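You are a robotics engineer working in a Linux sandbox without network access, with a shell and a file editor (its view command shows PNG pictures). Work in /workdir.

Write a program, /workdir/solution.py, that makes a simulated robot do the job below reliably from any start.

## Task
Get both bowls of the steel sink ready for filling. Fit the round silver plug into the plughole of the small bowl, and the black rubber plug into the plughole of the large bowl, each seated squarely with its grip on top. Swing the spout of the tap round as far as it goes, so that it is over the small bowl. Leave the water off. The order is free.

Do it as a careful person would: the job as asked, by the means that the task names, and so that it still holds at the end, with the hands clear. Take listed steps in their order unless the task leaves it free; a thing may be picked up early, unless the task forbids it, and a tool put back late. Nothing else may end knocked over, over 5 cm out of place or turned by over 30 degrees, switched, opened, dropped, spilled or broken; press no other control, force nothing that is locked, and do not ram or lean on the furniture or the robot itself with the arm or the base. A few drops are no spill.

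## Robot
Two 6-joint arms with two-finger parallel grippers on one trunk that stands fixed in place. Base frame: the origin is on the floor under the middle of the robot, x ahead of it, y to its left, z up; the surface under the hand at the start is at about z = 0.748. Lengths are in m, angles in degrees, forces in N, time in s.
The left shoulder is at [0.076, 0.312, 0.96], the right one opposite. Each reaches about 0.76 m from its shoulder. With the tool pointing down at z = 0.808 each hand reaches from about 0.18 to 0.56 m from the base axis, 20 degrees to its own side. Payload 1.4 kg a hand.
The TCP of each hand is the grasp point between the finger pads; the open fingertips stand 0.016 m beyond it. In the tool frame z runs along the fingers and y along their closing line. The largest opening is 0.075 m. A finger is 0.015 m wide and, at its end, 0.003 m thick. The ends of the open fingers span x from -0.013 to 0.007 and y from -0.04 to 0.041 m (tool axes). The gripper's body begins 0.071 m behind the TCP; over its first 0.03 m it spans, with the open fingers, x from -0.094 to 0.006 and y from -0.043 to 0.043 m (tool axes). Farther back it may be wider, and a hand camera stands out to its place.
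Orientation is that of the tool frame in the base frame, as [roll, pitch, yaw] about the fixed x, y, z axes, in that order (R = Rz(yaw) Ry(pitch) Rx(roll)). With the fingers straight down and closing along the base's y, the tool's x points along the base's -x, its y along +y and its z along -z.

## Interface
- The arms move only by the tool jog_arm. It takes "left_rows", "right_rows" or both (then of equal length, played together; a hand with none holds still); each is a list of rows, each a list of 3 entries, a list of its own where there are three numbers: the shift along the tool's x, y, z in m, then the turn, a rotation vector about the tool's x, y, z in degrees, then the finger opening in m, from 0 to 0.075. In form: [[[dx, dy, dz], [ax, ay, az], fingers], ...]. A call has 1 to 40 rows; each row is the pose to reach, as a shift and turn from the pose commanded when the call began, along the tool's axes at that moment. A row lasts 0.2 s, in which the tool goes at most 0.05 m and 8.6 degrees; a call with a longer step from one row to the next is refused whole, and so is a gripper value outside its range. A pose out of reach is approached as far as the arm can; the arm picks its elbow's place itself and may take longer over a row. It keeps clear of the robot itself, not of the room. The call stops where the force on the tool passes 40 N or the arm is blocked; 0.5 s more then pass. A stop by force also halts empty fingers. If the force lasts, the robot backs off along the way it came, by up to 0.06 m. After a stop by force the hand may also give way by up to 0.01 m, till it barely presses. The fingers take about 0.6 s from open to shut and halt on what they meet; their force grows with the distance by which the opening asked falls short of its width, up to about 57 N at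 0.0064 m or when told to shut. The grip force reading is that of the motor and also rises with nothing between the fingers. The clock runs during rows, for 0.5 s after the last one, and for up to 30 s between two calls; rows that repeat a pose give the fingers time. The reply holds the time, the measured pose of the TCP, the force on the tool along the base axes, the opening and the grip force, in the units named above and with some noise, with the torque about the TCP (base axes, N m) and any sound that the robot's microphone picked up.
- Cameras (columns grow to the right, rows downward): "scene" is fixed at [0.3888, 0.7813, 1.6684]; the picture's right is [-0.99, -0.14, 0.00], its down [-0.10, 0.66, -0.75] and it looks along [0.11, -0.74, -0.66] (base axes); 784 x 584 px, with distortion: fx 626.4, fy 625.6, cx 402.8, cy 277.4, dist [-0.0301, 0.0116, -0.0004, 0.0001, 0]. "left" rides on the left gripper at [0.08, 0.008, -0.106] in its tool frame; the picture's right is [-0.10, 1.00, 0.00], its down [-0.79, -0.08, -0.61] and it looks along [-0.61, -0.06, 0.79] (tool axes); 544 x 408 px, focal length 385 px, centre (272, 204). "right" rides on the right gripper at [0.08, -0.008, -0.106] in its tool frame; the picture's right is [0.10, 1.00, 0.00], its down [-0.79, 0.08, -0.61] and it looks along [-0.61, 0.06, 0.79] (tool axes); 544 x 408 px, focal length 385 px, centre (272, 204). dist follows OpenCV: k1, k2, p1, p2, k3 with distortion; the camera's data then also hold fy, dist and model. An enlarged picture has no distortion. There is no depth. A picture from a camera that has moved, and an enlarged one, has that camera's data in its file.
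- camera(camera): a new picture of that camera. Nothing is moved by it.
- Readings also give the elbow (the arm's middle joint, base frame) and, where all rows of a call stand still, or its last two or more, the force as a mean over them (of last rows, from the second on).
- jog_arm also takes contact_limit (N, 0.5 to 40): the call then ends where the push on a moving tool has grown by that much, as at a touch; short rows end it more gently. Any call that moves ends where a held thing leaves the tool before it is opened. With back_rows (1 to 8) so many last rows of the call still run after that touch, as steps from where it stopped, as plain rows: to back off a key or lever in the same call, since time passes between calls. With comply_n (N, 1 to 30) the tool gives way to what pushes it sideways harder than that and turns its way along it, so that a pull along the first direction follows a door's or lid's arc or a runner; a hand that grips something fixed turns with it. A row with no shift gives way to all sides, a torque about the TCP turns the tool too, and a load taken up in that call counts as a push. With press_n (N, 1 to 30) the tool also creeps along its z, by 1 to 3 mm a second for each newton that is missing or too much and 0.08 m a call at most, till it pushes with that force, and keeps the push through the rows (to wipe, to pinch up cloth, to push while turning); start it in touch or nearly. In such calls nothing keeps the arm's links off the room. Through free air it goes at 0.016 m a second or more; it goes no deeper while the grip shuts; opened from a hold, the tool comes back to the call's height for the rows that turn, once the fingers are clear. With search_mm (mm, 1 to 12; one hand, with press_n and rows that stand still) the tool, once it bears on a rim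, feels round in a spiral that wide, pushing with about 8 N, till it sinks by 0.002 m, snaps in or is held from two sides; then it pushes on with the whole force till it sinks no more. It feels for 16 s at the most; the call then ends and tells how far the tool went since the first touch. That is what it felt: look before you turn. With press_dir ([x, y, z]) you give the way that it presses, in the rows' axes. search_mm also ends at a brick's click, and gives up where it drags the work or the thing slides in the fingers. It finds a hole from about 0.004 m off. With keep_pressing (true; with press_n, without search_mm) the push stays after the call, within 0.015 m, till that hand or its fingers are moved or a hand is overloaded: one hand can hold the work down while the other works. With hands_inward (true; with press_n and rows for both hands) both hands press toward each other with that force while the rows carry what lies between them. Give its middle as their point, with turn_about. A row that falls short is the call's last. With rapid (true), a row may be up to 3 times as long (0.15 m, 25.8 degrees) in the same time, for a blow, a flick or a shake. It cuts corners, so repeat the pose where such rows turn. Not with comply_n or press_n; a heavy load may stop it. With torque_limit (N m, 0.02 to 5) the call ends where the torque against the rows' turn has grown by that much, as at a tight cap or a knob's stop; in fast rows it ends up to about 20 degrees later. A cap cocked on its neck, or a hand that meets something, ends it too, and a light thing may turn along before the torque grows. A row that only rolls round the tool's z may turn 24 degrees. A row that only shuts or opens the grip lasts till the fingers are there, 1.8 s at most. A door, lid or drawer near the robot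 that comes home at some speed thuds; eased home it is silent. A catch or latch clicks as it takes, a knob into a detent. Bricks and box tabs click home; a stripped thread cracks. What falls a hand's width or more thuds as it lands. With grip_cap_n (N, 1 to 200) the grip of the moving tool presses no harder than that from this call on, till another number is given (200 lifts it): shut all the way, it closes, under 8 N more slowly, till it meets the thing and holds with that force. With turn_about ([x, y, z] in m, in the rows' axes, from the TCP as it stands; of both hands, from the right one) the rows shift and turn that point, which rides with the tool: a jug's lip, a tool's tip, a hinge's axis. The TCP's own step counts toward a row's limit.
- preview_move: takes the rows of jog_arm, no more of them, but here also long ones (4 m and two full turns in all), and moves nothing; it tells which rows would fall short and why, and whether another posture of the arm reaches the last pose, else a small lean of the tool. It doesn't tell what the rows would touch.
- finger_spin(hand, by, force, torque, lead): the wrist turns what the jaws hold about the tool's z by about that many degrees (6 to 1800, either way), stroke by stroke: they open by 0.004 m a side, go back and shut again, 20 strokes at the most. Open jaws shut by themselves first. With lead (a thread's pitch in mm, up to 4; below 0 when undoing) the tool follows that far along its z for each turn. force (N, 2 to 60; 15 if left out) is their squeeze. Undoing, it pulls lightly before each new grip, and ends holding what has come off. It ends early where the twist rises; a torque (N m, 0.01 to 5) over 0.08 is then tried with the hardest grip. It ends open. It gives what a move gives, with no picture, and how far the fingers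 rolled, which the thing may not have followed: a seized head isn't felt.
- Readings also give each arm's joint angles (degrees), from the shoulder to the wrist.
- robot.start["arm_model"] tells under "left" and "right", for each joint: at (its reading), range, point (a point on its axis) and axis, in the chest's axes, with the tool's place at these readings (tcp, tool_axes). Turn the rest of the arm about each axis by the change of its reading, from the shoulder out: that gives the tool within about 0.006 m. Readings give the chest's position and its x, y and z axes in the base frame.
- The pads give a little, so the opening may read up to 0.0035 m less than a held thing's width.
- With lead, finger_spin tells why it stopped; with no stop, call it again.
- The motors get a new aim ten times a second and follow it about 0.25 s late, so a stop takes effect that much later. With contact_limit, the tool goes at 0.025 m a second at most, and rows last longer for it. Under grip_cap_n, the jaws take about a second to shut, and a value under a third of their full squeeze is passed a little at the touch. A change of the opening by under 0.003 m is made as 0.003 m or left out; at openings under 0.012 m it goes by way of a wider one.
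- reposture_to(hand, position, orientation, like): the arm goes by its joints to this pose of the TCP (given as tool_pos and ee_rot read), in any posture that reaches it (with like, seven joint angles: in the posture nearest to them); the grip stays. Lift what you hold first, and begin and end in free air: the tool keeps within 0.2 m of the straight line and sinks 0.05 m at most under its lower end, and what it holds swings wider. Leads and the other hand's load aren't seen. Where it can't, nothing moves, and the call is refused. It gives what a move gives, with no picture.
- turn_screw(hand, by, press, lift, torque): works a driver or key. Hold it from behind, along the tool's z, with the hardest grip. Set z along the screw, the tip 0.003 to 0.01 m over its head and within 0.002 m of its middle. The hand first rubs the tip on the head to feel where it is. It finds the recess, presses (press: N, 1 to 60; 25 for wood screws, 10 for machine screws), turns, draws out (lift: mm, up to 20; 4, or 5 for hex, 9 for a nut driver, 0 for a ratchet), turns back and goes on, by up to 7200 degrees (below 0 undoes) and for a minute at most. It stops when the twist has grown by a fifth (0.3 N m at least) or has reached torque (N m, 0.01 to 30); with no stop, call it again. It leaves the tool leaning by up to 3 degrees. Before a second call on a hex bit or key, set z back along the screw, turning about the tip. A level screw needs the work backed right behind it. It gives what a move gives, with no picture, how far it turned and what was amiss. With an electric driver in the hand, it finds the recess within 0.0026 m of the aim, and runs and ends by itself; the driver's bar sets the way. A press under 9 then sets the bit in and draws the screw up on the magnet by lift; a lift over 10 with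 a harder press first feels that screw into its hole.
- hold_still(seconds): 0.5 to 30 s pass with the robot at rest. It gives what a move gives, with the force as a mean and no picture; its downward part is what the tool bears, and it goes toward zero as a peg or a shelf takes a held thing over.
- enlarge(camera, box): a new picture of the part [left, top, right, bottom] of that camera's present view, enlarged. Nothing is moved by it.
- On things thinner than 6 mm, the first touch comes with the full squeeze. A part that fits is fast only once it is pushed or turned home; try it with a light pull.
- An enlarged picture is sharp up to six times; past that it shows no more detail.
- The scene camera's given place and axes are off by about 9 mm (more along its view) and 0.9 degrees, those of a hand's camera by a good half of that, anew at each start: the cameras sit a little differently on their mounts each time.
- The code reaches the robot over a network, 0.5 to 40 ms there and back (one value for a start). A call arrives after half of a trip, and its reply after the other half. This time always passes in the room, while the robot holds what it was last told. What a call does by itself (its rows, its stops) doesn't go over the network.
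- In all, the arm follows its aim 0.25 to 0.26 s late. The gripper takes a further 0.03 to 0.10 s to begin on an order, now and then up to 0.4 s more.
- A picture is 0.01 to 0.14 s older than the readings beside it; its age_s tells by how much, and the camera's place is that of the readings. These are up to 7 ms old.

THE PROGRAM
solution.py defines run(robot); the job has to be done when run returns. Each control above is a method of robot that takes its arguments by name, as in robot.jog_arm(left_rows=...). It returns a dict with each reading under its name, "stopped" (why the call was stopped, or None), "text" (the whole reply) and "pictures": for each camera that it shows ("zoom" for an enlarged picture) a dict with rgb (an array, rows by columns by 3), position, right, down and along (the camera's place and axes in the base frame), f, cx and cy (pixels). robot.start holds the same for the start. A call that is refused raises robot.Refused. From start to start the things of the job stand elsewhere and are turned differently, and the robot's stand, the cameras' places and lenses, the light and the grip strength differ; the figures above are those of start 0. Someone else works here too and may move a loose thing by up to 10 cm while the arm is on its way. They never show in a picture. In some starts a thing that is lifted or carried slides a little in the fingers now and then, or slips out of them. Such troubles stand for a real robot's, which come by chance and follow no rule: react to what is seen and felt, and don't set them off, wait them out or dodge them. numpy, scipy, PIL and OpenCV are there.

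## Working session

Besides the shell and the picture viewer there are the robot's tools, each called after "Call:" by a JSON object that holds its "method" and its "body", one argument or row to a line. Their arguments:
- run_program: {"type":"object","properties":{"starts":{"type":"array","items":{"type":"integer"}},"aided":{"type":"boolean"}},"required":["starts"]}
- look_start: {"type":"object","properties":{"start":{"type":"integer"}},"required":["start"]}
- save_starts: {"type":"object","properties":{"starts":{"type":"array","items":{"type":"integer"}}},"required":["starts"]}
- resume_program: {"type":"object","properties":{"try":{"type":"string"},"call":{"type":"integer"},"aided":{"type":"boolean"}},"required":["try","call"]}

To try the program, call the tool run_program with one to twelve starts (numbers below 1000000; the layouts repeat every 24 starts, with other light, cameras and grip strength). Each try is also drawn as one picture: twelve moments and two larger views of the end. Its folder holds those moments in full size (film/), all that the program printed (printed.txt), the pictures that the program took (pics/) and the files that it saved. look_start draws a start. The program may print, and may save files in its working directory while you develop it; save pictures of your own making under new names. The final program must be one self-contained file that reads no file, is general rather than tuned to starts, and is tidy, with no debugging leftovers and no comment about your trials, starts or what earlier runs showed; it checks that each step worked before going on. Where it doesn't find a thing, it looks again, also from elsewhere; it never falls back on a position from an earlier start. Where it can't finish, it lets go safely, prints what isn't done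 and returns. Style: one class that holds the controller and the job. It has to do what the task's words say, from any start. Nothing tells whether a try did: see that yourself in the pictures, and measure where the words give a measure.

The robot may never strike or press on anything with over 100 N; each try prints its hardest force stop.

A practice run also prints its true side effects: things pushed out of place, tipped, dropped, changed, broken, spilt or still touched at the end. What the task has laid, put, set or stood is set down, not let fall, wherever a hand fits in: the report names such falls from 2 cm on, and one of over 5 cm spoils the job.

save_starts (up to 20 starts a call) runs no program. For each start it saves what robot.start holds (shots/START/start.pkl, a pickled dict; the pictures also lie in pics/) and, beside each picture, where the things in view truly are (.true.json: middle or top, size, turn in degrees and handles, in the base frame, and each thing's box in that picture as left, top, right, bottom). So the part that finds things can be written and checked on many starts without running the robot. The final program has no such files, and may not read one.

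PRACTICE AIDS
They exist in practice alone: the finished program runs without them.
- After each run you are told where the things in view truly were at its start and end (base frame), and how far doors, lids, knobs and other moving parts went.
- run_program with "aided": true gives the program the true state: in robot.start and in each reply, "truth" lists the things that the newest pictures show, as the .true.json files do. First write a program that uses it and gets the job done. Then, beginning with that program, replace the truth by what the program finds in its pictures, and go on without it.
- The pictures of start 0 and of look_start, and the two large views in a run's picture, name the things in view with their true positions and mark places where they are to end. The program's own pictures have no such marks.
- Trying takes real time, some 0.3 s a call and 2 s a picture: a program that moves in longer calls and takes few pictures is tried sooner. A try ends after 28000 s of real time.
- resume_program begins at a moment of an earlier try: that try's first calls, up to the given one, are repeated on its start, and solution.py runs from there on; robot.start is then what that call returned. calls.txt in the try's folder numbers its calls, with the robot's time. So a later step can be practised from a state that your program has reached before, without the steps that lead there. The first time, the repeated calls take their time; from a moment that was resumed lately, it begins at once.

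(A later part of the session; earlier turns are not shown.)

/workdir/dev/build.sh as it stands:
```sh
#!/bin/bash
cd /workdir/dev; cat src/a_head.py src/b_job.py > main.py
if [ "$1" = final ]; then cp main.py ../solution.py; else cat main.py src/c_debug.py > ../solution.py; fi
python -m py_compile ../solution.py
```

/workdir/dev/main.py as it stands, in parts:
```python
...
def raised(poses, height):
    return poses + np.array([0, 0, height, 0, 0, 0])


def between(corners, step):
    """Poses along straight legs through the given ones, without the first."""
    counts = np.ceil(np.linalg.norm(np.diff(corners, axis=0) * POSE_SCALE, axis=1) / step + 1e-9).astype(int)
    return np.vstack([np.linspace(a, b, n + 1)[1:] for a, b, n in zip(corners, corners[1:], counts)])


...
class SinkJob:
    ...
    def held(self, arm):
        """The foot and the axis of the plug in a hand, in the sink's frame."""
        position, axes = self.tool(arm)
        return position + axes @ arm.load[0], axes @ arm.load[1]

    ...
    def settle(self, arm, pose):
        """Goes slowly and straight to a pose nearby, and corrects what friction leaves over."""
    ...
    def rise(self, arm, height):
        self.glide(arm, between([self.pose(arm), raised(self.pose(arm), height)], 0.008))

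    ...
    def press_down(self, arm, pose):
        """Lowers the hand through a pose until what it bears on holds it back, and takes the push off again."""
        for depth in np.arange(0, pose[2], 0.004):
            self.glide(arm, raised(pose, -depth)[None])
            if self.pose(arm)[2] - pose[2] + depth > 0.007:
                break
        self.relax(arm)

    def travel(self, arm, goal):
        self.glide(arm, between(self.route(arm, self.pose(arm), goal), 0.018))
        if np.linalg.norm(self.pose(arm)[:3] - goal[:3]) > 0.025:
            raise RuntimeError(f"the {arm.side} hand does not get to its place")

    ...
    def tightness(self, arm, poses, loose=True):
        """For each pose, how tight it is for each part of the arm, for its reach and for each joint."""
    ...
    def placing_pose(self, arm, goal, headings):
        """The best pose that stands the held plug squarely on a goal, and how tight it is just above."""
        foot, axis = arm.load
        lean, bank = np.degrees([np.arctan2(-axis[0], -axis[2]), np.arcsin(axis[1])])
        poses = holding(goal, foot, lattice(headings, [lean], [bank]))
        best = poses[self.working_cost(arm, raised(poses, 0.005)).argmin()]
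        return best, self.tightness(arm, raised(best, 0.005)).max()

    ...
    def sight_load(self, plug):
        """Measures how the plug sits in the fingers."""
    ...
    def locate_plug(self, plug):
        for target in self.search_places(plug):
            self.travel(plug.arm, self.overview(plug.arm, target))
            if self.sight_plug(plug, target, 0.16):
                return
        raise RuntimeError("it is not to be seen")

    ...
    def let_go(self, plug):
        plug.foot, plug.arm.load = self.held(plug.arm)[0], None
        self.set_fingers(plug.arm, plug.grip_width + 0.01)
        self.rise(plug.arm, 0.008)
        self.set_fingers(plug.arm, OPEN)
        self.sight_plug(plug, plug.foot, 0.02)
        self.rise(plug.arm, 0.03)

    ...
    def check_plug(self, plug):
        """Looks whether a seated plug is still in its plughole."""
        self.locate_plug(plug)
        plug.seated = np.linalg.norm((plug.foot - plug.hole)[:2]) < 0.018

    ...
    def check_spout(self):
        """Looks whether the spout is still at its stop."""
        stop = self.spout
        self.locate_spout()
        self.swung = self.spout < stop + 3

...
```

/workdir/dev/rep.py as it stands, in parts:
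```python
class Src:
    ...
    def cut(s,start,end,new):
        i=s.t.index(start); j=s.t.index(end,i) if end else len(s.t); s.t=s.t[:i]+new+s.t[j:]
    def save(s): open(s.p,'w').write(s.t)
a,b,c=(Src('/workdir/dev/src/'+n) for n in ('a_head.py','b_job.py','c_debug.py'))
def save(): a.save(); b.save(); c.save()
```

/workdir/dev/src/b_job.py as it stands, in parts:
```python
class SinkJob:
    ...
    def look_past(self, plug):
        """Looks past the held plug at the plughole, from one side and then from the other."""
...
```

```bash
cd /workdir/dev; sed -n 1,520p src/b_job.py
```

```text
class SinkJob:
    """The controller of the two arms, and the job. A step that does not work raises RuntimeError."""

    def __init__(self, robot):
        self.robot, self.state = robot, robot.start
        self.arms = [self.make_arm("left", 1), self.make_arm("right", -1)]
        self.plugs = [self.make_plug("silver plug", SILVER_PARTS, 0.023, self.arms[0], SMALL_BOWL, SILVER_SPOTS),
                      self.make_plug("black plug", BLACK_PARTS, 0.043, self.arms[1], LARGE_BOWL, BLACK_SPOTS)]
        self.scene_mount = None
        self.spout, self.swung = None, False

    def make_arm(self, side, sign):
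        """origin and twist turn the arm's readings into the sink's frame; doubt is how far off that may be."""
        arm = SimpleNamespace(side=side, sign=sign, base=np.array([0.06, 0.3 * sign, 0.96]), origin=np.zeros(3),
                              twist=np.eye(3), doubt=0.04, load=None, mount=None)
        arm.aim, arm.opening = self.joints(arm), min(self.width(arm), 0.075)
        return arm

    @staticmethod
    def make_plug(name, parts, knob_height, arm, bowl, spots):
        return SimpleNamespace(name=name, arm=arm, hole=bowl[0], knob=knob_height * UP, spots=np.array(spots),
                               places=standing_places(*sorted([TAP[1], SINK_SPAN[2 + (arm.sign > 0)]])),
                               foot=None, tilt=0.0, seated=False, soft=parts[0][0],
                               disc_top=parts[0][1][1][1], top=parts[-1][1][-1][1], grip_width=2 * parts[-1][1][1][0],
                               parts=[(dark, np.vstack([ring(r, z) for r, z in steps])) for dark, steps in parts])

    # Readings

    def tool(self, arm):
        """The tool's position and axes in the sink's frame."""
        axes = Rotation.from_euler("xyz", self.state[f"{arm.side}_ee_rot"], degrees=True).as_matrix()
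        return self.state[f"{arm.side}_tool_pos"] - arm.origin, axes @ arm.twist

    def pose(self, arm):
        return pose_of(*self.tool(arm))

    def width(self, arm):
        return self.state[f"{arm.side}_grip_width"]

    def held(self, arm):
        """The foot and the axis of the plug in a hand, in the sink's frame."""
        position, axes = self.tool(arm)
        return position + axes @ arm.load[0], axes @ arm.load[1]

    def posture(self, arm, poses):
        return solve_arm(poses[..., :3] + arm.origin - arm.base, orientation(poses) @ arm.twist.T)

    def joints(self, arm):
        return self.posture(arm, self.pose(arm))[0]

    def anchor(self, arm, seen, known, error):
        """Corrects the arm's readings by a landmark that is at known, but was seen elsewhere and turned by error."""
        position, axes = self.tool(arm)
        arm.twist = arm.twist @ axes.T @ error.T @ axes
        arm.origin = arm.origin + position + (seen - position) @ error - known

    # Motion

    def jog(self, arm, rows, aim):
        """Plays rows that end at the joint angles aim; a stop leaves the arm aiming at where it is."""
        self.state = self.robot.jog_arm(**{f"{arm.side}_rows": rows})
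        arm.aim = self.joints(arm) if self.state["stopped"] else aim
        if arm.load and self.width(arm) < 0.005:
            arm.load = None
            raise RuntimeError("it slipped out of the fingers")
        if self.state["stopped"]:
            raise RuntimeError(f"the {arm.side} arm was stopped: {self.state['stopped']}")

    def command(self, arm, aims):
        """Plays joint aims as rows; the first step is halved, as it may have friction's slack to take up."""
        position, axes = place_tool(arm.aim)
        rows = []
        for joints in [(arm.aim + aims[0]) / 2, *aims, aims[-1]]:
            to_position, to_axes = place_tool(joints)
            rows.append([((to_position - position) @ axes).tolist(),
                         Rotation.from_matrix(axes.T @ to_axes).as_rotvec(degrees=True).tolist(), arm.opening])
        self.jog(arm, rows, aims[-1])

    def glide(self, arm, poses):
        """Goes through the poses, one a row, with each joint's aim leading by its lag."""
        for batch in np.array_split(self.posture(arm, poses)[0], len(poses) // 30 + 1):
            lead, aims = np.clip(arm.aim - self.joints(arm), -1.5 * LAG, 1.5 * LAG), []
            for joints, step in zip(batch, np.diff(batch, axis=0, prepend=[self.joints(arm)])):
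                lead = np.clip(lead + 6 * step, np.minimum(lead, -LAG), np.maximum(lead, LAG))
                aims.append(joints + lead)
            self.command(arm, aims)

    def relax(self, arm):
        """Takes any push off the hand by aiming at where it is."""
        self.command(arm, np.linspace(arm.aim, self.joints(arm), 4)[1:])

    def settle(self, arm, pose):
        """Goes slowly and straight to a pose nearby, and corrects what friction leaves over."""
        for _ in range(5):
            self.glide(arm, between([self.pose(arm), pose], 0.008))
            miss = np.abs(self.pose(arm) - pose)[:3]
            if np.all(miss < [0.0015, 0.0015, 0.0025]) or miss.max() > 0.02:
                break
        if miss.max() > 0.006:
            raise RuntimeError(f"the {arm.side} hand does not get to its place")

    def rise(self, arm, height):
        self.glide(arm, between([self.pose(arm), raised(self.pose(arm), height)], 0.008))

    def set_fingers(self, arm, opening):
        arm.opening = opening
        self.jog(arm, [[[0, 0, 0], [0, 0, 0], opening]] * 4, arm.aim)

    def press_down(self, arm, pose):
        """Lowers the hand through a pose until what it bears on holds it back, and takes the push off again."""
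        for depth in np.arange(0, pose[2], 0.004):
            self.glide(arm, raised(pose, -depth)[None])
            if self.pose(arm)[2] - pose[2] + depth > 0.007:
                break
        self.relax(arm)

    def travel(self, arm, goal):
        self.glide(arm, between(self.route(arm, self.pose(arm), goal), 0.018))
        if np.linalg.norm(self.pose(arm)[:3] - goal[:3]) > 0.025:
            raise RuntimeError(f"the {arm.side} hand does not get to its place")

    def park(self, arm):
        rest = np.r_[[0.27, 0.38 * arm.sign, 1.05] - arm.origin, 20 * arm.sign, 25, 0]
        if np.linalg.norm((self.pose(arm) - rest) * POSE_SCALE) > 0.03:
            self.travel(arm, rest)

    # Planning

    def balls(self, arm):
        """Balls that cover the fingers and what they hold, and balls that cover the rest of the hand."""
        front = both_fingers(FINGER_BALLS, 0.02 if arm.load else arm.opening)
        if arm.load:
            foot, axis = arm.load
            front.append(np.column_stack([ring(0.027, 0.008, 10) @ tilt_to(axis).T + foot, np.full(10, 0.009)]))
        return np.vstack(front), np.vstack([BODY_BALLS, CAMERA_BALL * [1, arm.sign, 1, 1]])

    def clearance(self, points, loose=True):
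        """Distance from everything but the floor of the bowls; the spout and the plugs count if loose."""
        rods = list(FIXED_RODS)
        if loose and self.spout is not None:
            rods += [(on_spout(a, self.spout), on_spout(b, self.spout), 0.015) for a, b, _ in SPOUT_RODS]
        gap = np.minimum(wall_distance(points), rod_distance(points, rods))
        for plug in self.plugs:
            if loose and plug.foot is not None:
                x, y, z = np.moveaxis(points - plug.foot, -1, 0)
                for radius, top in ((0.035, plug.disc_top), (0.012, plug.top)):
                    gap = np.minimum(gap, np.hypot(np.maximum(np.hypot(x, y) - radius, 0), np.maximum(z - top, 0)))
        return gap

    def tightness(self, arm, poses, loose=True):
        """For each pose, how tight it is for each part of the arm, for its reach and for each joint."""
        joints, stretch, links = self.posture(arm, poses)
        balls = np.vstack(self.balls(arm))
        hand = poses[..., None, :3] + balls[:, :3] @ orientation(poses).swapaxes(-1, -2)
        points = np.concatenate([hand, links + arm.base - arm.origin], -2)
        gap = np.minimum(self.clearance(points, loose), points[..., 2] + 0.01) - np.r_[balls[:, 3], [LINK_RADIUS] * 4]
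        spare = np.minimum(joints - JOINT_RANGE[:, 0], JOINT_RANGE[:, 1] - joints)
        return np.maximum(np.concatenate([1 - gap / ROOM, (stretch[..., None] - 0.49) / 0.024, 1 - spare / 10], -1), 0)

    @staticmethod
    def penalty(tight):
        return (tight ** 3).sum(-1) + 100 * np.maximum(tight.max(-1) - TOO_TIGHT, 0)

    def route(self, arm, start, goal):
        """The corners of a short way between two poses that keeps clear of everything."""
        def tightest(corners):
            return self.tightness(arm, between(corners, 0.006)).max()

        def corners_of(vias):
            ends = [np.broadcast_to(end, vias.shape[:-2] + (1, 6)) for end in (start, goal)]
            return np.concatenate([ends[0], vias, ends[1]], -2)

        def cost(vias):
            corners = corners_of(vias)
            legs = np.diff(corners, axis=1)
            poses = corners[:, :-1, None] + np.linspace(0.125, 1, 8)[:, None] * legs[:, :, None]
            penalty = self.penalty(self.tightness(arm, poses))
            return (np.linalg.norm(legs * POSE_SCALE, axis=-1) * (1 + 10 * penalty.mean(-1))).sum(-1) \
                + 0.3 * penalty.max((1, 2))

        ends = self.tightness(arm, np.array([start, goal])).max(1)
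        if tightest([start, goal]) < max(0.2, ends.max() + 0.02) and ends[1] < TOO_TIGHT:
            return np.array([start, goal])
        straight, over = np.linspace(start, goal, 4)[1:3], np.array([start, goal])
        over[:, 2] = np.maximum(over[:, 2], RIM + 0.1)
        spread = np.array([0.03, 0.03, 0.03, 8, 8, 0])
        vias, _ = min((minimise(cost, guess, spread, count=80) for guess in (straight, over)), key=lambda best: best[1])
        if tightest(corners_of(vias)) > max(TOO_TIGHT + 0.05, ends[0] + 0.05):
            raise RuntimeError(f"the {arm.side} hand has no clear way")
        return corners_of(vias)

    @staticmethod
    def heading_to(arm, point):
        x, y, _ = point + arm.origin - arm.base
        return np.degrees(np.arctan2(y, x))

    def viewpoint(self, arm, target, radius, wish):
        """A pose near the wished one, and no lower, from which the hand's camera sees all of a round target."""
        eye, camera_axes, field = arm.mount
        front = self.balls(arm)[0]
        shade = np.arcsin(front[:, 3] / np.linalg.norm(front[:, :3] - eye, axis=1))
        shares = np.linspace(0.1, 0.8, 8)

        def cost(poses):
            axes = orientation(poses)
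            sight = np.einsum("ni,nij->nj", target - poses[:, :3], axes) - eye
            size = radius / np.linalg.norm(sight, axis=1)
            x, y, z = (sight @ camera_axes).T
            x, y = np.arctan2([x, y], z)
            line = poses[:, None, :3] + (eye + shares[:, None] * sight[:, None]) @ axes.swapaxes(1, 2)
            faults = np.column_stack([
                np.abs(x) + size - field[0], size - y - field[1], y + size - 0.5 * field[1],
                shade + size[:, None] - angle_between(sight[:, None], front[:, :3] - eye),
                (shares * radius - self.clearance(line, loose=False)) / 0.2, (wish[2] - poses[:, 2]) / 0.1])
            return (20 * self.penalty(self.tightness(arm, poses)) + (np.maximum(faults / 0.03, 0) ** 2).sum(1)
                    + (((poses - wish) * POSE_SCALE / 0.08) ** 2).sum(1))

        return minimise(cost, wish, np.array([0.03, 0.04, 0.02, 12, 8, 0]), rounds=20)[0]

    def overview(self, arm, target, aside=0.0):
        """A viewpoint for a place on the sink from well above the rim."""
        wish = np.r_[target[0] - 0.1, target[1] + aside, RIM + 0.09, self.heading_to(arm, target), 10, 0]
        return self.viewpoint(arm, target, 0.06, wish)

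    def hand_poses(self, arm, point, leans):
        """For each lean: poses that bite on a point, over a fan of headings."""
        headings = self.heading_to(arm, point) + about(50, 5)
        return holding(point, BITE, lattice(leans, headings, [0.0])[:, [1, 0, 2]].reshape(len(leans), -1, 3))

    def working_cost(self, arm, poses):
        """The cost of working at each pose and a little above it, with the headings nearest to straight cheapest."""
        swing = self.posture(arm, poses)[0][..., 4] - 90
        return sum(self.penalty(self.tightness(arm, raised(poses, height), loose))
                   for height, loose in ((0.0, False), (0.03, True))) + 0.2 * (swing / 30) ** 2

    def choose_grasp(self, plug, foot):
        """The grasp of a plug at a place whose lean also suits the plughole best, and its cost."""
        leans = np.arange(0.0, 63, 2)
        picks, puts = (self.hand_poses(plug.arm, place + plug.knob, leans) for place in (foot, plug.hole))
        pick_costs, put_costs = (self.working_cost(plug.arm, poses) for poses in (picks, puts))
        costs = pick_costs.min(1) + np.minimum(put_costs.min(1), 4) + 0.01 * leans
        return picks[costs.argmin(), pick_costs[costs.argmin()].argmin()], costs.min()

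    def placing_pose(self, arm, goal, headings=None):
        """The best pose that stands the held plug squarely on a goal, and its cost."""
        foot, axis = arm.load
        lean, bank = np.degrees([np.arctan2(-axis[0], -axis[2]), np.arcsin(axis[1])])
        headings = self.heading_to(arm, goal) + about(50, 5) if headings is None else headings
        poses = holding(goal, foot, lattice(headings, [lean], [bank]))
        costs = self.working_cost(arm, raised(poses, 0.005))
        return poses[costs.argmin()], costs.min()

    def choose_goal(self, plug):
        """The plughole, if the hand gets at it with its present hold; or else the spot that gives the best new hold."""
        pose, _ = self.placing_pose(plug.arm, plug.hole)
        if self.tightness(plug.arm, raised(pose, 0.005)).max() < 0.65:
            return plug.hole
        return min(plug.spots, key=lambda spot: self.placing_pose(plug.arm, spot)[1] + self.choose_grasp(plug, spot)[1])

    @staticmethod
    def pushing_poses(headings, skew, lean):
        """Poses with the flank of the shut fingers against the nozzle, for the spout at each of the headings."""
        poses = np.array([np.r_[on_spout(NOZZLE + [0, 0.019, 0], heading), heading - 180 + skew, lean, 0]
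                          for heading in headings])
        poses[:, :3] += orientation(poses) @ [0.01, 0, 0.012]
        return poses

    def plan_stroke(self):
        """The arm, spout headings and poses for the push that can take the spout farthest."""
        headings = np.arange(self.spout + 11, 118, -2.5)
        strokes = []
        for arm in self.arms:
            for skew, lean in lattice(np.arange(-30, 41, 10), np.arange(40, 86, 5)):
                poses = self.pushing_poses(headings, skew, lean)
                tight = self.tightness(arm, poses, loose=False)
                count = np.r_[tight.max(1) > 0.7, True].argmax()
                cost = self.penalty(tight[:count]).sum() / 20 + (skew / 40) ** 2 + ((lean - 65) / 40) ** 2 - count
                strokes.append((cost, arm, headings[:count], poses[:count]))
        _, arm, headings, poses = min(strokes, key=lambda stroke: stroke[0])
        if len(poses) < 8:
            raise RuntimeError("it is out of reach")
        return arm, headings, poses

    # Sight

    def calibrate_hand(self, arm):
        """Finds where the hand's camera sits from the outline of the fingers in its first picture."""
        view = make_view(self.robot.start["pictures"][arm.side])
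        position, axes = self.tool(arm)
        view.origin, view.axes = (view.origin - position) @ axes, axes.T @ view.axes
        edges = joined(along_path(finger, 0.0015) for finger in both_fingers(FINGER_OUTLINE, arm.opening))
        shifts = lattice(about(0.014, 0.001), about(0.014, 0.001), about(0.016, 0.002)) @ view.axes.T
        eye, camera_axes, score = align_camera(view, edges, shifts, [0.005, 0.008])
        if score < 0.5:
            eye, camera_axes = view.origin, view.axes
        arm.mount = eye, camera_axes, np.arctan(view.centre / view.focal) - 0.04

    def locate_sink(self):
        """Finds the sink in the scene camera; between tries the hands go up, out of its sight."""
        picture = self.robot.start["pictures"]["scene"]
        shifts = lattice(np.arange(0.45, 0.8, 0.006), np.arange(-0.6, 0.05, 0.006), [FLOOR_HEIGHT])
        for arm in self.arms + [None]:
            view = make_view(picture)
            *self.scene_mount, score = align_camera(view, sink_edges(), shifts, [0.015, 0.017])
            if score > 0.45:
                break
            if arm is None:
                raise RuntimeError("the sink is not to be seen")
            pose = self.pose(arm)
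            self.glide(arm, between([pose, np.r_[pose[:2], 1.05, pose[3], 25, 0]], 0.018))
            picture = self.robot.camera(camera="scene")["pictures"]["scene"]
        for arm in self.arms:
            arm.origin = np.r_[(view.origin - self.scene_mount[0])[:2], FLOOR_HEIGHT]

    def scene_view(self):
        view = make_view(self.robot.camera(camera="scene")["pictures"]["scene"])
        view.origin, view.axes = self.scene_mount
        return view

    def hand_view(self, arm):
        """A picture from the resting hand, with the fingers and their rack masked."""
        self.state = self.robot.hold_still(seconds=0.5)
        view = make_view(self.robot.camera(camera=arm.side)["pictures"][arm.side])
        position, axes = self.tool(arm)
        view.origin, view.axes = position + axes @ arm.mount[0], axes @ arm.mount[1]
        view.free[RACK_ROW:] = 0
        outline = np.vstack([FINGER_OUTLINE, [[0.005, 0.035, -0.06], [-0.06, 0.002, -0.05]]])
        for finger in both_fingers(outline, self.width(arm)):
            blank(view, position + finger @ axes.T, 2)
        return view

    def held_shape(self, plug):
        """The parts of a held plug; the grip squashes a soft one."""
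        across = self.tool(plug.arm)[1][:, 1]
        squash = plug.soft * max(1 - (self.width(plug.arm) + 0.0015) / plug.grip_width, 0)
        return [(dark, cloud - squash * np.outer(cloud @ across, across)) for dark, cloud in plug.parts]

    def sight_plug_from_afar(self, plug, view):
        foot, _, score = find_plug(view, plug.parts, plug.places)
        if score < 0.5:
            return False
        ground = 0.0 if foot[2] < RIM / 2 else RIM + RIB
        plug.foot = foot + (foot - view.origin) * (ground - foot[2]) / (foot[2] - view.origin[2])
        return True

    def sight_plug(self, plug, around, reach):
        """Looks with the hand for the plug, standing within reach of a place; a wide search needs a better fit."""
        arm, view = plug.arm, self.hand_view(plug.arm)
        places = plug.places[np.linalg.norm((plug.places - around)[:, :2], axis=1) < reach]
        places = places[sample(view.free, project(view, places + 0.02 * UP)) > 0]
        places = np.vstack([places, around + lattice(*[about(0.006, 0.002)] * 3)])
        if arm.doubt > 0.02:
            places = np.vstack([places + height * UP for height in about(0.03, 0.015)])
        foot, axis, score = find_plug(view, plug.parts, places)
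        ground = 0.0 if foot[2] < RIM / 2 else RIM + RIB
        tilt = np.degrees(angle_between(axis, UP))
        if score < (0.45 if reach < 0.05 else 0.58) or tilt > 15 or abs(foot[2] - ground) > 0.018 + arm.doubt:
            return False
        if arm.doubt:
            position = self.tool(arm)[0]
            known = position + (foot - position) @ tilt_to(axis)
            known[2] = ground
            if plug.foot is not None and np.linalg.norm(known - plug.foot) < arm.doubt:
                known = plug.foot
            self.anchor(arm, foot, known, tilt_to(axis))
            foot, tilt, arm.doubt = known, 0.0, 0.02
        plug.foot, plug.tilt = foot, tilt
        return True

    def sight_load(self, plug):
        """Measures how the plug sits in the fingers; gives the picture with the plug masked."""
        arm = plug.arm
        for reach in (0.009, 0.021):
            view = self.hand_view(arm)
            foot, axis = self.held(arm)
            foot, axis, score = find_plug(view, self.held_shape(plug), foot + lattice(*[about(reach, 0.003)] * 3), axis)
            if score > 0.42:
                position, axes = self.tool(arm)
                arm.load = (foot - position) @ axes, axis @ axes
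                break
        foot, axis = self.held(arm)
        blank(view, self.held_shape(plug)[0][1] @ tilt_to(axis).T + foot, 3)
        return view

    def sight_plughole(self, plug):
        """Corrects the arm's readings by the dots of the plughole, if they show."""
        found = find_plughole(self.sight_load(plug) if plug.arm.load else self.hand_view(plug.arm), plug.hole)
        if found:
            self.anchor(plug.arm, found[0], plug.hole, found[1])
            plug.arm.doubt = 0.0
        return bool(found)

    def sight_flange(self, plug, view):
        """Corrects the arm's readings by what shows of the plughole round the held plug, which stands on the floor."""
        expected = np.r_[plug.hole[:2], self.held(plug.arm)[0][2]]
        middle, score = trace_plughole(view, expected, 0.018 + plug.arm.doubt)
        if score > 0.35:
            self.anchor(plug.arm, middle, plug.hole, np.eye(3))
            plug.arm.doubt = 0.0
        return score > 0.35

    def search_places(self, plug):
        """Where to look for a plug: where it last was, where the scene camera sees it, then all around."""
        under_hand = np.linalg.norm((plug.places - self.pose(plug.arm)[:3])[:, :2], axis=1).argmin()
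        yield plug.places[under_hand] if plug.foot is None else plug.foot
        self.park(plug.arm)
        if self.sight_plug_from_afar(plug, self.scene_view()):
            yield plug.foot
        plug.foot = None
        yield from [plug.hole, *plug.spots]

    def locate_plug(self, plug):
        for target in self.search_places(plug):
            self.travel(plug.arm, self.overview(plug.arm, target))
            if self.sight_plug(plug, target, 0.16):
                return
        raise RuntimeError("it is not to be seen")

    def locate_spout(self):
        """Measures the spout's heading with the scene camera, or else with a hand's."""
        headings = np.arange(128.0, 240)
        heading, score = find_spout(self.scene_view(), headings)
        for arm in self.arms:
            if score < 0.45:
                self.park(arm)
                heading, score = max(find_spout(self.scene_view(), headings), find_spout(self.hand_view(arm), headings),
                                     key=lambda found: found[1])
        if score < 0.45:
            raise RuntimeError("it is not to be seen")
        self.spout = heading

    # The job

    def take_bearings(self, plug):
        """Corrects the arm's readings by a look at the plughole, or at the plug where that covers it."""
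        self.travel(plug.arm, self.overview(plug.arm, plug.hole))
        if not self.sight_plughole(plug):
            self.locate_plug(plug)

    def look_closely(self, plug):
        """Looks at the standing plug from near its grasp, with the fingertips above its knob."""
        wish = raised(self.choose_grasp(plug, plug.foot)[0], plug.top + 0.02 - plug.knob[2])
        self.travel(plug.arm, self.viewpoint(plug.arm, plug.foot + 0.012 * UP, 0.015, wish))
        return self.sight_plug(plug, plug.foot, 0.13)

    def pick_up(self, plug):
        arm = plug.arm
        self.set_fingers(arm, OPEN)
        if plug.foot is None or np.linalg.norm(self.pose(arm)[:3] - plug.foot) > 0.12:
            self.locate_plug(plug)
        for _ in range(5):
            before = plug.foot
            if not self.look_closely(plug):
                self.locate_plug(plug)
            elif np.linalg.norm(plug.foot - before) < 0.015:
                break
        else:
            raise RuntimeError("it is not to be seen from close by")
        grasp, _ = self.choose_grasp(plug, plug.foot)
        if self.tightness(arm, grasp, loose=False).max() > 0.95:
            raise RuntimeError("it is out of reach")
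        self.travel(arm, raised(grasp, 0.025))
        for _ in range(3):
            self.settle(arm, grasp)
            if not self.sight_plug(plug, plug.foot, 0.02):
                raise RuntimeError("it is not between the fingers")
            grasp = holding(plug.foot + plug.knob, BITE, grasp[3:])
            miss = np.abs(self.pose(arm) - grasp)[:3].max()
            if miss < 0.003:
                break
            if miss > 0.015:
                raise RuntimeError("it is not between the fingers")
        self.set_fingers(arm, 0.0)
        if not 0.01 < self.width(arm) < 0.03:
            raise RuntimeError("the fingers missed its grip")
        position, axes = self.tool(arm)
        arm.load = (plug.foot - position) @ axes * [1, 0, 1], UP @ axes
        plug.foot = None
        self.rise(arm, 0.02)
        self.sight_load(plug)

    def look_past(self, plug):
        """Looks past the held plug at the plughole, from one side and then from the other."""
        for aside in (0.07, -0.07):
            wish = raised(self.placing_pose(plug.arm, plug.hole)[0], 0.03) + [0, aside, 0, 0, 0, 0]
            self.travel(plug.arm, self.viewpoint(plug.arm, plug.hole, 0.033 + plug.arm.doubt / 2, wish))
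            if self.sight_plughole(plug):
                return
        if plug.arm.doubt:
            raise RuntimeError("its plughole is not to be seen")

    def stand_on(self, plug, goal):
        """Stands the held plug on a goal and presses it down; on the plughole, again until it is centred."""
        arm, drift, looked_past = plug.arm, np.zeros(3), False
        pose, _ = self.placing_pose(arm, goal)
        for _ in range(5):
            self.travel(arm, raised(pose, 0.02))
            self.sight_load(plug)
            pose, _ = self.placing_pose(arm, goal - drift, pose[3:4])
            self.settle(arm, raised(pose, 0.012))
            self.press_down(arm, pose)
            view = self.sight_load(plug)
            if goal is not plug.hole:
                return
            drift[:2] += 0.6 * np.clip(self.held(arm)[0] - goal, -0.008, 0.008)[:2]
            if not self.sight_flange(plug, view) and not looked_past:
                self.rise(arm, 0.02)
                self.look_past(plug)
                looked_past = True
            elif np.linalg.norm((self.held(arm)[0] - goal)[:2]) < 0.0025:
                return
        self.press_down(arm, self.pose(arm))

    def let_go(self, plug):
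        """Frees the knob, then opens wide and looks whether the plug stands squarely in its plughole."""
        arm = plug.arm
        plug.foot, arm.load = self.held(arm)[0], None
        self.set_fingers(arm, plug.grip_width + 0.01)
```

```bash
cd /workdir/dev; sed -n 520,640p src/b_job.py; cat src/c_debug.py; cat fake.py; cat rep.py
```

```text
        self.set_fingers(arm, plug.grip_width + 0.01)
        self.rise(arm, 0.008)
        self.set_fingers(arm, OPEN)
        seen = self.sight_plug(plug, plug.foot, 0.02)
        self.rise(arm, 0.035)
        plug.seated = seen and plug.tilt < 6 and np.linalg.norm((plug.foot - plug.hole)[:2]) < 0.005

    def fit_plug(self, plug):
        if not plug.arm.load:
            self.pick_up(plug)
        self.stand_on(plug, self.choose_goal(plug))
        self.let_go(plug)

    def check_plug(self, plug):
        """Looks whether a seated plug is still in its plughole."""
        self.locate_plug(plug)
        plug.seated = np.linalg.norm((plug.foot - plug.hole)[:2]) < 0.018

    def push_spout(self):
        """One stroke on the spout; it is swung home when the hand gets no farther."""
        self.locate_spout()
        arm, headings, poses = self.plan_stroke()
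        self.set_fingers(arm, 0.0)
        self.travel(arm, poses[0])
        for step in range(1, len(poses)):
            self.glide(arm, poses[step:step + 1])
            distances = np.linalg.norm(poses[:, :3] - self.pose(arm)[:3], axis=1)
            stalled = distances[step] > 0.018
            if stalled:
                break
        self.glide(arm, poses[max(step - 7, 0):step][::-1])
        self.spout = felt = headings[distances.argmin()]
        self.park(arm)
        self.locate_spout()
        self.swung = stalled and abs(self.spout - felt) < 10 and inside_bowl(on_spout(NOZZLE, self.spout), SMALL_BOWL) > 0.02

    def check_spout(self):
        """Looks whether the spout is still at its stop."""
        stop = self.spout
        self.locate_spout()
        self.swung = self.spout < stop + 3

    def survey(self):
        self.locate_sink()
        self.locate_spout()
        self.withdraw()
        view = self.scene_view()
        for plug in self.plugs:
            self.sight_plug_from_afar(plug, view)
        for plug in self.plugs[::-1]:
            self.attempt(plug.name, self.take_bearings, plug)
            self.withdraw()

    def put_down_here(self, plug):
        self.press_down(plug.arm, self.pose(plug.arm))
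        self.let_go(plug)

    def withdraw(self):
        """Takes both hands away from the sink; a plug still held is first set down."""
        for plug in self.plugs:
            if plug.arm.load:
                self.attempt(plug.name, self.put_down_here, plug)
            if not self.attempt(f"{plug.arm.side} arm", self.park, plug.arm):
                self.attempt(f"{plug.arm.side} arm", self.rise, plug.arm, 0.04)
                self.attempt(f"{plug.arm.side} arm", self.park, plug.arm)

    def attempt(self, name, step, *arguments):
        """Runs a step and tells whether it went through."""
        try:
            step(*arguments)
        except (RuntimeError, self.robot.Refused) as trouble:
            print(f"{name}: {trouble}")
            return False
        return True

    def undone(self):
        return [f"the {plug.name} is not in its plughole" for plug in self.plugs if not plug.seated] \
            + ["the spout is not at its stop over the small bowl"] * (not self.swung)

    def work_on_plug(self, plug):
        for _ in range(6):
            if not plug.seated:
                self.attempt(plug.name, self.fit_plug, plug)
        self.withdraw()

    def work(self):
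        """Does what is still undone, each bowl while the spout is over the other, and looks at it all once more."""
        self.work_on_plug(self.plugs[0])
        for _ in range(4):
            if not self.swung and not self.attempt("spout", self.push_spout):
                self.withdraw()
        self.work_on_plug(self.plugs[1])
        for plug in self.plugs:
            if plug.seated:
                self.attempt(plug.name, self.check_plug, plug)
                self.withdraw()
        if self.swung:
            self.attempt("spout", self.check_spout)

    def run(self):
        for arm in self.arms:
            self.calibrate_hand(arm)
        if self.attempt("sink", self.survey):
            for _ in range(3):
                if self.undone():
                    self.work()
        print("Not done: " + "; ".join(self.undone()) if self.undone() else "Done.")


def run(robot):
    SinkJob(robot).run()


# ---------------- debugging tail (not part of the final program) ----------------
import pickle, traceback, time as _time
_LOG = open("debug.txt", "w")
_N = [0]
_JOB = [None]
_REC = []
def log(*a):
    _LOG.write(" ".join(str(x) for x in a) + "\n"); _LOG.flush()
def mm(v): return str((np.asarray(v) * 1000).round(1).tolist()).replace(" ", "")
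def dg(v): return str(np.round(v, 1).tolist()).replace(" ", "")
def ps(p): return mm(p[:3]) + dg(p[3:])
def _save(view, pts, text, **more):
    _N[0] += 1
    d = {k: v for k, v in vars(view).items() if k not in ("log", "slopes")}
    pickle.dump(dict(d, rgb=cv2.imencode(".png", np.clip(np.exp(view.log) - 9.5, 0, 255).astype(np.uint8))[1], free=cv2.imencode(".png", view.free)[1], **more), open(f"view_{_N[0]:03d}.pkl", "wb"))
    im = np.clip(np.exp(view.log) - 10, 0, 255); im = (255 * (im / 255) ** 0.75).astype(np.uint8)
    im[view.free == 0] = im[view.free == 0] * 0.8 + [0, 0, 40]
    for u in (project(view, pts) if len(pts) else []):
        if np.abs(u).max() < 2000: cv2.circle(im, tuple(np.round(u).astype(int).tolist()), 1, (0, 255, 0), -1)
    cv2.putText(im, f"{_N[0]} {text}", (4, im.shape[0] - 8), 0, 0.6, (255, 255, 0), 2)
    cv2.imwrite(f"dbg_{_N[0]:03d}.jpg", im[..., ::-1])
    return _N[0]
_find_plug, _find_plughole, _find_spout, _align = find_plug, find_plughole, find_spout, align_camera
def find_plug(view, parts, places, axis=UP):
    foot, ax, score = _find_plug(view, parts, places, axis)
    place = lambda p: p @ tilt_to(ax).T + foot
    n = _save(view, place(silhouette(view, parts, place, 0.004)[0]), f"plug {score:.2f}", foot=foot, axis=ax, parts=parts, score=score)
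    log(f"   #{n} plug", mm(foot), "tilt", dg(np.degrees(ax[:2])), f"score {score:.2f}")
    return foot, ax, score
def find_plughole(view, expected):
    r = _find_plughole(view, expected)
    n = _save(view, ring(DOT_CIRCLE, 0, 12)[1::2] @ r[1].T + r[0] if r else [], "hole" if r else "NO hole", hole=r, expected=expected)
    log(f"   #{n} hole", r and (mm(r[0] - expected), dg(Rotation.from_matrix(r[1]).as_rotvec(degrees=True))))
    return r
_trace = trace_plughole
def trace_plughole(view, expected, reach):
    r = _trace(view, expected, reach)
    n = _save(view, np.vstack([ring(DOT_CIRCLE, 0, 12)[1::2], ring(FLANGE, 0)]) + r[0], f"flange {r[1]:.2f}", flange=r, expected=expected)
    log(f"   #{n} flange", mm(r[0] - expected), f"z {expected[2]*1e3:.1f} score {r[1]:.2f}")
    return r
def find_spout(view, headings):
    h, s = _find_spout(view, headings)
    n = _save(view, np.vstack([on_spout(np.linspace(a, b, 6), h) for a, b, _ in SPOUT_RODS]), f"spout {h} {s:.2f}")
    log(f"   #{n} spout", h, f"{s:.2f}")
    return h, s
def align_camera(*a):
    r = _align(*a); log("   align", mm(r[0]), f"{r[2]:.2f}"); return r
class Debug(SinkJob):
    def jog(self, arm, rows, aim):
        try: super().jog(arm, rows, aim)
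        finally:
            s = self.state
            _REC.append(dict(side=arm.side, rows=rows, aim=arm.aim, load=bool(arm.load), state={k: v for k, v in s.items() if k not in ("pictures", "truth")}))
            log(f"      jog {arm.side[0]} t{s['time_s']} n{len(rows)}", ps(self.pose(arm)), "lead", dg(arm.aim - self.joints(arm)), "F", s[arm.side + "_ft_force"], "w", s[arm.side + "_grip_width"], s[arm.side + "_grip_force"], s["stopped"] or "", [(k, v) for k, v in s.items() if "reach" in k] or "", [(k, v) for k, v in s.items() if "sound" in k or "hear" in k] or "")
def _wrap(name):
    f = getattr(SinkJob, name)
    def g(self, *a, **k):
        d = [getattr(x, "name", None) or getattr(x, "side", None) or (ps(x) if isinstance(x, np.ndarray) and x.shape == (6,) else x if np.isscalar(x) else "") for x in a]
        log(" " * (2 if name in ("travel", "settle", "rise") else 0) + name, *d)
        try: r = f(self, *a, **k)
        except RuntimeError as e:
            log("!!", name, e); raise
        if name in ("sight_plughole", "sight_plug"): log("   origin", mm(a[0].arm.origin), "twist", dg(Rotation.from_matrix(a[0].arm.twist).as_rotvec(degrees=True)), a[0].arm.doubt, r)
        if name == "sight_load": log("   load", mm(a[0].arm.load[0]), dg(np.degrees([np.arctan2(-a[0].arm.load[1][0], -a[0].arm.load[1][2]), a[0].arm.load[1][1]])), True)
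        return r
    setattr(Debug, name, g)
for _n in "travel settle rise press_down park sight_plughole sight_plug sight_load locate_plug locate_spout pick_up look_past stand_on take_bearings sight_flange fit_plug push_spout let_go check_plug check_spout put_down_here".split(): _wrap(_n)
def run(robot):
    job = _JOB[0] = Debug(robot)
    try: job.run()
    except Exception:
        log(traceback.format_exc()); print(traceback.format_exc()[-900:])
    pickle.dump((dict((k, v) for k, v in robot.start.items() if k != "pictures"), _REC), open("rec.pkl", "wb"))
    print("END", [(p.seated, p.foot is not None and mm(p.foot - p.hole)) for p in job.plugs], job.swung, job.spout, "pics", _N[0], "t", job.state["time_s"])
import sys,time,importlib
import numpy as np
import main as M
from main import *
from common import load
class Fake:
    class Refused(Exception): pass
    def __init__(s,st):
        s.start=st; s.st={k:v for k,v in st.items() if k!='pictures'}; s.st['stopped']=None; s.job=None; s.calls=0
    def jog_arm(s,**kw):
        s.calls+=1
        for h in['left','right']:
            rows=kw.get(h+'_rows')
            if not rows: continue
            assert len(rows)<=40
            P=np.array([[0,0,0]]+[r[0] for r in rows]); W=Rotation.from_rotvec([[0,0,0]]+[r[1] for r in rows],degrees=True)
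            assert np.linalg.norm(np.diff(P,axis=0),axis=1).max()<0.05,np.linalg.norm(np.diff(P,axis=0),axis=1)
            a=np.degrees((W[:-1].inv()*W[1:]).magnitude()); assert a.max()<8.6,a
            arm=s.job.arms[h=='right']
            p,R=place_tool(s.aim-np.clip(s.aim-s.job.joints(arm),-LAG,LAG)); p=p+arm.base
            if 'press_n' in kw: p=np.array(s.st[h+'_tool_pos'])-[0,0,.008]
            s.st=dict(s.st); s.st[h+'_tool_pos']=p; s.st[h+'_ee_rot']=Rotation.from_matrix(R).as_euler('xyz',degrees=True); s.st[h+'_grip_width']=max(rows[-1][2],.019)
        return s.st
class J(SinkJob):
    def jog(s,arm,rows,aim): s.robot.aim=aim; super().jog(arm,rows,aim)
    def press_down(s,arm,pose): s.glide(arm,pose[None])
    def check_plug(s,p): s.locate_plug(p)
    def calibrate_hand(s,arm): arm.mount=np.array([.0795,.008*arm.sign,-.106]),np.array([[-.1*arm.sign,.995,0],[-.788,-.079*arm.sign,-.61],[-.607,-.061*arm.sign,.792]]).T,np.arctan(np.array([272,204])/385)-.04
    def locate_sink(s):
        for a in s.arms: a.origin=s.o
    def locate_spout(s):
        if s.spout is None: s.spout=204
    def scene_view(s): return None
    def sight_plug_from_afar(s,p,v): p.foot=s.T[p.name]; return True
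    def sight_plug(s,p,a,r): p.tilt=0; return True
    def sight_load(s,p): return True
    def sight_plughole(s,p): p.arm.doubt=0; return True
    def name(s,arm,k): return (['f']*6+['L']*(10 if arm.load else 0)+['b']*4+['stalk','cyl','cyl','j6','j5','cam','fa','fa','reach']+['q%d'%i for i in range(6)])[k]
    def route(s,arm,a,b):
        t=time.time(); c=super().route(arm,a,b); T=s.tightness(arm,between(c,.006)); s.note.append(f'r{len(c)-2}:{T.max():.2f}'+s.name(arm,T.max(0).argmax())); s.tr+=time.time()-t
        return c
    def viewpoint(s,arm,target,radius,wish):
        v=super().viewpoint(arm,target,radius,wish); s.note.append('V'+str(((v-wish)*[1e3,1e3,1e3,1,1,1]).round().astype(int)[:5].tolist()).replace(' ','')); return v
    def choose_grasp(s,p):
        g=super().choose_grasp(p); s.note.append(f'G({g[3]:.0f},{g[4]:.0f},{s.tightness(p.arm,g,False).max():.2f})'); return g
    def placing_pose(s,arm,goal,h):
        g,t=super().placing_pose(arm,goal,h)
        if len(h)>1: T=s.tightness(arm,raised(g,.005)); T[6:16]=0; s.note.append(f'P({g[3]:.0f},{g[4]:.0f},{T.max():.2f}{s.name(arm,T.argmax())})')
        return g,t
    def push_spout(s):
        arm,h,poses=s.plan_stroke(); s.note.append(f'S({arm.side[0]},{h[0]:.0f}-{h[-1]:.0f},skew{poses[0,3]-h[0]+180:.0f},lean{poses[0,4]:.0f})')
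        s.set_fingers(arm,0); s.travel(arm,poses[0]); k=(h>=138).sum(); s.glide(arm,poses[1:k]); s.glide(arm,poses[k-5:k][::-1]); s.spout=h[k-1]; s.park(arm); s.swung=h[-1]<131
    def park(s,arm): super().park(arm); s.note.append('|\n  ' if V else '|')
V=len(sys.argv)>1
for i in ([int(a) for a in sys.argv[1:]] or range(24)):
    st,th=load(i); r=Fake(st); j=J(r); r.job=j; j.o=np.array(th['large bowl plughole']['top']); j.note=[]; j.tr=0
    j.T={n:np.r_[th[k]['centre'][:2],th[k]['foot_top_z'][0]]-j.o for n,k in[('silver plug','plug'),('black plug','large bowl plug')]}
    t=time.time()
    try: j.run()
    except RuntimeError as e: print('FAIL',e)
    notes=j.note if V else [n for k,n in enumerate(j.note) if n[0] in 'GPS|' and n not in j.note[:k]]+['maxroute',max(n[3:] for n in j.note if n[0]=='r')]
    print(i,[p.seated for p in j.plugs],j.swung,f'{time.time()-t:.0f}s {j.tr:.0f}s',r.calls,*notes)
class Src:
    def __init__(s,p): s.p=p; s.t=open(p).read()
    def rep(s,old,new,n=1):
        assert s.t.count(old)==n,(s.t.count(old),old); s.t=s.t.replace(old,new)
    def cut(s,start,end,new):
        i=s.t.index(start); j=s.t.index(end,i) if end else len(s.t); s.t=s.t[:i]+new+s.t[j:]
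    def save(s): open(s.p,'w').write(s.t)
a,b,c=(Src('/workdir/dev/src/'+n) for n in ('a_head.py','b_job.py','c_debug.py'))
def save(): a.save(); b.save(); c.save()
```

```bash
cd /workdir/dev; cat > /tmp/e1.py <<'EOF'
from rep import *
b.cut("    def stand_on(self", "    def let_go(self", '''    def stand_on(self, plug, goal):
        """Stands the held plug on a goal and presses it down; on the plughole, again until it is centred."""
        arm, drift, looked_past = plug.arm, np.zeros(3), False
        pose, _ = self.placing_pose(arm, goal)
        for tries_left in reversed(range(5)):
            self.travel(arm, raised(pose, 0.02))
            self.sight_load(plug)
            pose, _ = self.placing_pose(arm, goal - drift, pose[3:4])
            self.settle(arm, raised(pose, 0.012))
            self.press_down(arm, pose)
            view = self.sight_load(plug)
            if goal is not plug.hole or not tries_left:
                return
            drift[:2] += 0.6 * np.clip(self.held(arm)[0] - goal, -0.008, 0.008)[:2]
            sure = self.sight_flange(plug, view) or looked_past
            if sure and np.linalg.norm((self.held(arm)[0] - goal)[:2]) < 0.0025:
                return
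            self.rise(arm, 0.02)
            if not sure:
                self.look_past(plug)
                looked_past = True
            pose, _ = self.placing_pose(arm, goal - drift, pose[3:4])

''')
save()
EOF
python /tmp/e1.py 2>&1 || (cp /tmp/e1.py e1.py && python e1.py); ./build.sh
python - <<'EOF'
t=open('/workdir/dev/fake.py').read()
i=t.index("    def sight_load(s,p)"); j=t.index("    def push_spout")
t=t[:i]+'''    def sight_load(s,p): return None
    def sight_plughole(s,p): p.arm.doubt=0; return True
    def sight_flange(s,p,v): return True
    def name(s,arm,k): return (['f']*6+['L']*(10 if arm.load else 0)+['b']*4+['stalk','cyl','cyl','cam','mot','wr','fa','fa','reach']+['q%d'%i for i in range(6)])[k]
    def route(s,arm,a,b):
        t=time.time(); c=super().route(arm,a,b); T=s.tightness(arm,between(c,.006)); s.note.append(f'r{len(c)-2}:{T.max():.2f}'+s.name(arm,T.max(0).argmax())); s.tr+=time.time()-t
        return c
    def viewpoint(s,arm,target,radius,wish):
        v=super().viewpoint(arm,target,radius,wish); s.note.append('V'+str(((v-wish)*[1e3,1e3,1e3,1,1,1]).round().astype(int)[:5].tolist()).replace(' ','')); return v
    def choose_grasp(s,p,foot):
        g,c=super().choose_grasp(p,foot)
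        if foot is p.foot: s.note.append(f'G({g[3]:.0f},{g[4]:.0f},{s.tightness(p.arm,g,False).max():.2f})')
        return g,c
    def stand_on(s,p,goal):
        g,t=s.placing_pose(p.arm,goal); T=s.tightness(p.arm,raised(g,.005)); s.note.append(f'P{"" if goal is p.hole else goal.round(2).tolist()}({g[3]:.0f},{g[4]:.0f},{T.max():.2f}{s.name(p.arm,T.argmax())})'.replace(' ',''))
        super().stand_on(p,goal)
'''+t[j:]
t=t.replace("    def check_plug(s,p): s.locate_plug(p)\n","    def check_plug(s,p): s.locate_plug(p)\n    def check_spout(s): pass\n")
t=t.replace("V=len(sys.argv)>1\nfor i in","V=len(sys.argv)>1\nif __name__=='__main__':\n  for i in")
open('/workdir/dev/fake.py','w').write(t)
EOF
grep -c tries_left main.py; time python fake.py 2>&1 | cut -c1-260
```

```text
Traceback (most recent call last):
  File "/tmp/e1.py", line 1, in <module>
    from rep import *
ModuleNotFoundError: No module named 'rep'
2
Done.
0 [np.True_, np.True_] True 4s 3s 54 | G(6,16,0.62) P(-32,16,0.60L) S(r,215-132,skew40,lean85) S(l,151-118,skew0,lean75) G(-4,44,0.11) P(29,44,0.60L) maxroute 0.92q3
Done.
1 [np.True_, np.True_] True 4s 3s 55 | G(0,16,0.62) P(-32,16,0.60L) S(r,215-132,skew40,lean85) S(l,151-118,skew0,lean75) G(-5,40,0.02) P(29,40,0.60L) maxroute 0.91q3
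Done.
2 [np.True_, np.True_] True 3s 2s 55 | G(9,30,0.63) P(-37,30,0.62cam) S(r,215-132,skew40,lean85) S(l,151-118,skew0,lean75) G(2,18,0.00) P(-1,18,0.60L) maxroute 0.86q3
Done.
3 [np.True_, np.True_] True 4s 3s 56 | G(17,26,0.63) P(-35,26,0.60L) S(r,215-142,skew30,lean85) S(l,154-118,skew10,lean85) G(2,42,0.19) P(30,42,0.60L) maxroute 0.58f
Done.
4 [np.True_, np.True_] True 4s 3s 55 | G(15,24,0.63) P(-35,24,0.60L) S(r,215-148,skew30,lean85) S(l,158-118,skew10,lean85) G(-0,36,0.12) P(24,36,0.60L) maxroute 0.58f
Done.
5 [np.True_, np.True_] True 3s 2s 47 | G(2,20,0.63) P(-37,20,0.60L) S(r,215-130,skew30,lean85) G(-3,18,0.00) P(-6,18,0.60L) maxroute 0.91q3
Done.
6 [np.True_, np.True_] True 4s 3s 53 | G(4,18,0.63) P(-37,18,0.60L) S(r,215-138,skew40,lean85) S(l,151-118,skew0,lean75) G(3,26,0.00) P(15,26,0.60L) maxroute 0.58f
Done.
7 [np.True_, np.True_] True 3s 2s 55 | G(5,16,0.62) P(-32,16,0.60L) S(r,215-132,skew40,lean85) S(l,151-118,skew0,lean75) G(-3,28,0.06) P(14,28,0.60L) maxroute 0.90q3
Done.
8 [np.True_, np.True_] True 3s 2s 48 | G(17,26,0.63) P(-36,26,0.60L) S(r,215-125,skew30,lean85) G(-8,26,0.00) P(-21,26,0.60L) maxroute 0.97q3
Done.
9 [np.True_, np.True_] True 4s 3s 52 | G(21,8,0.61) P(39,8,0.60L) S(r,215-145,skew40,lean85) S(l,156-118,skew0,lean75) G(12,32,0.00) P(25,32,0.60L) maxroute 0.58f
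Done.
10 [np.True_, np.True_] True 4s 3s 55 | G(6,24,0.63) P(-35,24,0.60L) S(r,215-148,skew30,lean85) S(l,158-118,skew10,lean85) G(2,32,0.11) P(24,32,0.60L) maxroute 0.58f
Done.
11 [np.True_, np.True_] True 4s 3s 56 | G(-6,30,0.63) P(-35,30,0.64cam) S(r,215-138,skew30,lean85) S(l,151-118,skew20,lean80) G(-5,58,0.50) P(-40,58,0.60L) maxroute 0.74L
Done.
12 [np.True_, np.True_] True 4s 3s 54 | G(22,20,0.63) P(-35,20,0.60L) S(r,215-160,skew30,lean85) S(l,171-118,skew10,lean85) G(14,44,0.00) P(29,44,0.60L) maxroute 0.72f
Done.
13 [np.True_, np.True_] True 4s 3s 55 | G(2,28,0.63) P(-35,28,0.60L) S(r,215-142,skew30,lean85) S(l,154-118,skew10,lean85) G(-5,46,0.05) P(30,46,0.60L) maxroute 0.58f
Done.
14 [np.True_, np.True_] True 4s 3s 54 | G(32,12,0.62) P(-27,12,0.60L) S(r,215-138,skew40,lean85) S(l,151-118,skew0,lean75) G(12,18,0.06) P(5,18,0.60L) maxroute 0.58f
Done.
15 [np.True_, np.True_] True 4s 3s 55 | G(2,16,0.62) P(-32,16,0.60L) S(r,215-132,skew40,lean85) S(l,151-118,skew0,lean75) G(-9,32,0.00) P(19,32,0.60L) maxroute 0.89q3
Done.
16 [np.True_, np.True_] True 3s 2s 55 | G(13,16,0.62) P(-32,16,0.60L) S(r,215-132,skew40,lean85) S(l,151-118,skew0,lean75) G(-0,20,0.00) P(-1,20,0.60L) maxroute 0.91q3
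Done.
17 [np.True_, np.True_] True 3s 2s 47 | G(2,26,0.63) P(-36,26,0.60L) S(r,215-125,skew30,lean85) G(-6,28,0.19) P(-26,28,0.60L) maxroute 0.93q3
Done.
18 [np.True_, np.True_] True 3s 2s 55 | G(9,16,0.62) P(-32,16,0.60L) S(r,215-132,skew40,lean85) S(l,151-118,skew0,lean75) G(13,18,0.06) P(-1,18,0.60L) maxroute 0.90q3
Done.
19 [np.True_, np.True_] True 3s 2s 55 | G(-0,16,0.62) P(-32,16,0.60L) S(r,215-132,skew40,lean85) S(l,151-118,skew0,lean75) G(0,40,0.12) P(29,40,0.60L) maxroute 0.87q3
Done.
20 [np.True_, np.True_] True 3s 2s 55 | G(12,16,0.62) P(-32,16,0.60L) S(r,215-132,skew40,lean85) S(l,151-118,skew0,lean75) G(-6,42,0.00) P(29,42,0.60L) maxroute 0.90q3
Done.
21 [np.True_, np.True_] True 3s 2s 54 | G(-1,20,0.63) P(-37,20,0.60L) S(r,215-132,skew40,lean85) S(l,151-118,skew0,lean75) G(18,18,0.10) P(-1,18,0.60L) maxroute 0.90q3
Done.
22 [np.True_, np.True_] True 4s 3s 56 | G(20,26,0.63) P(-35,26,0.60L) S(r,215-142,skew30,lean85) S(l,154-118,skew10,lean85) G(-3,34,0.00) P(25,34,0.60L) maxroute 0.58f
Done.
23 [np.True_, np.True_] True 3s 2s 47 | G(-2,24,0.63) P(-37,24,0.60L) S(r,215-130,skew30,lean85) G(-8,26,0.00) P(-21,26,0.60L) maxroute 0.92q3
real	1m25.676s
user	1m23.752s
sys	0m1.858s
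```

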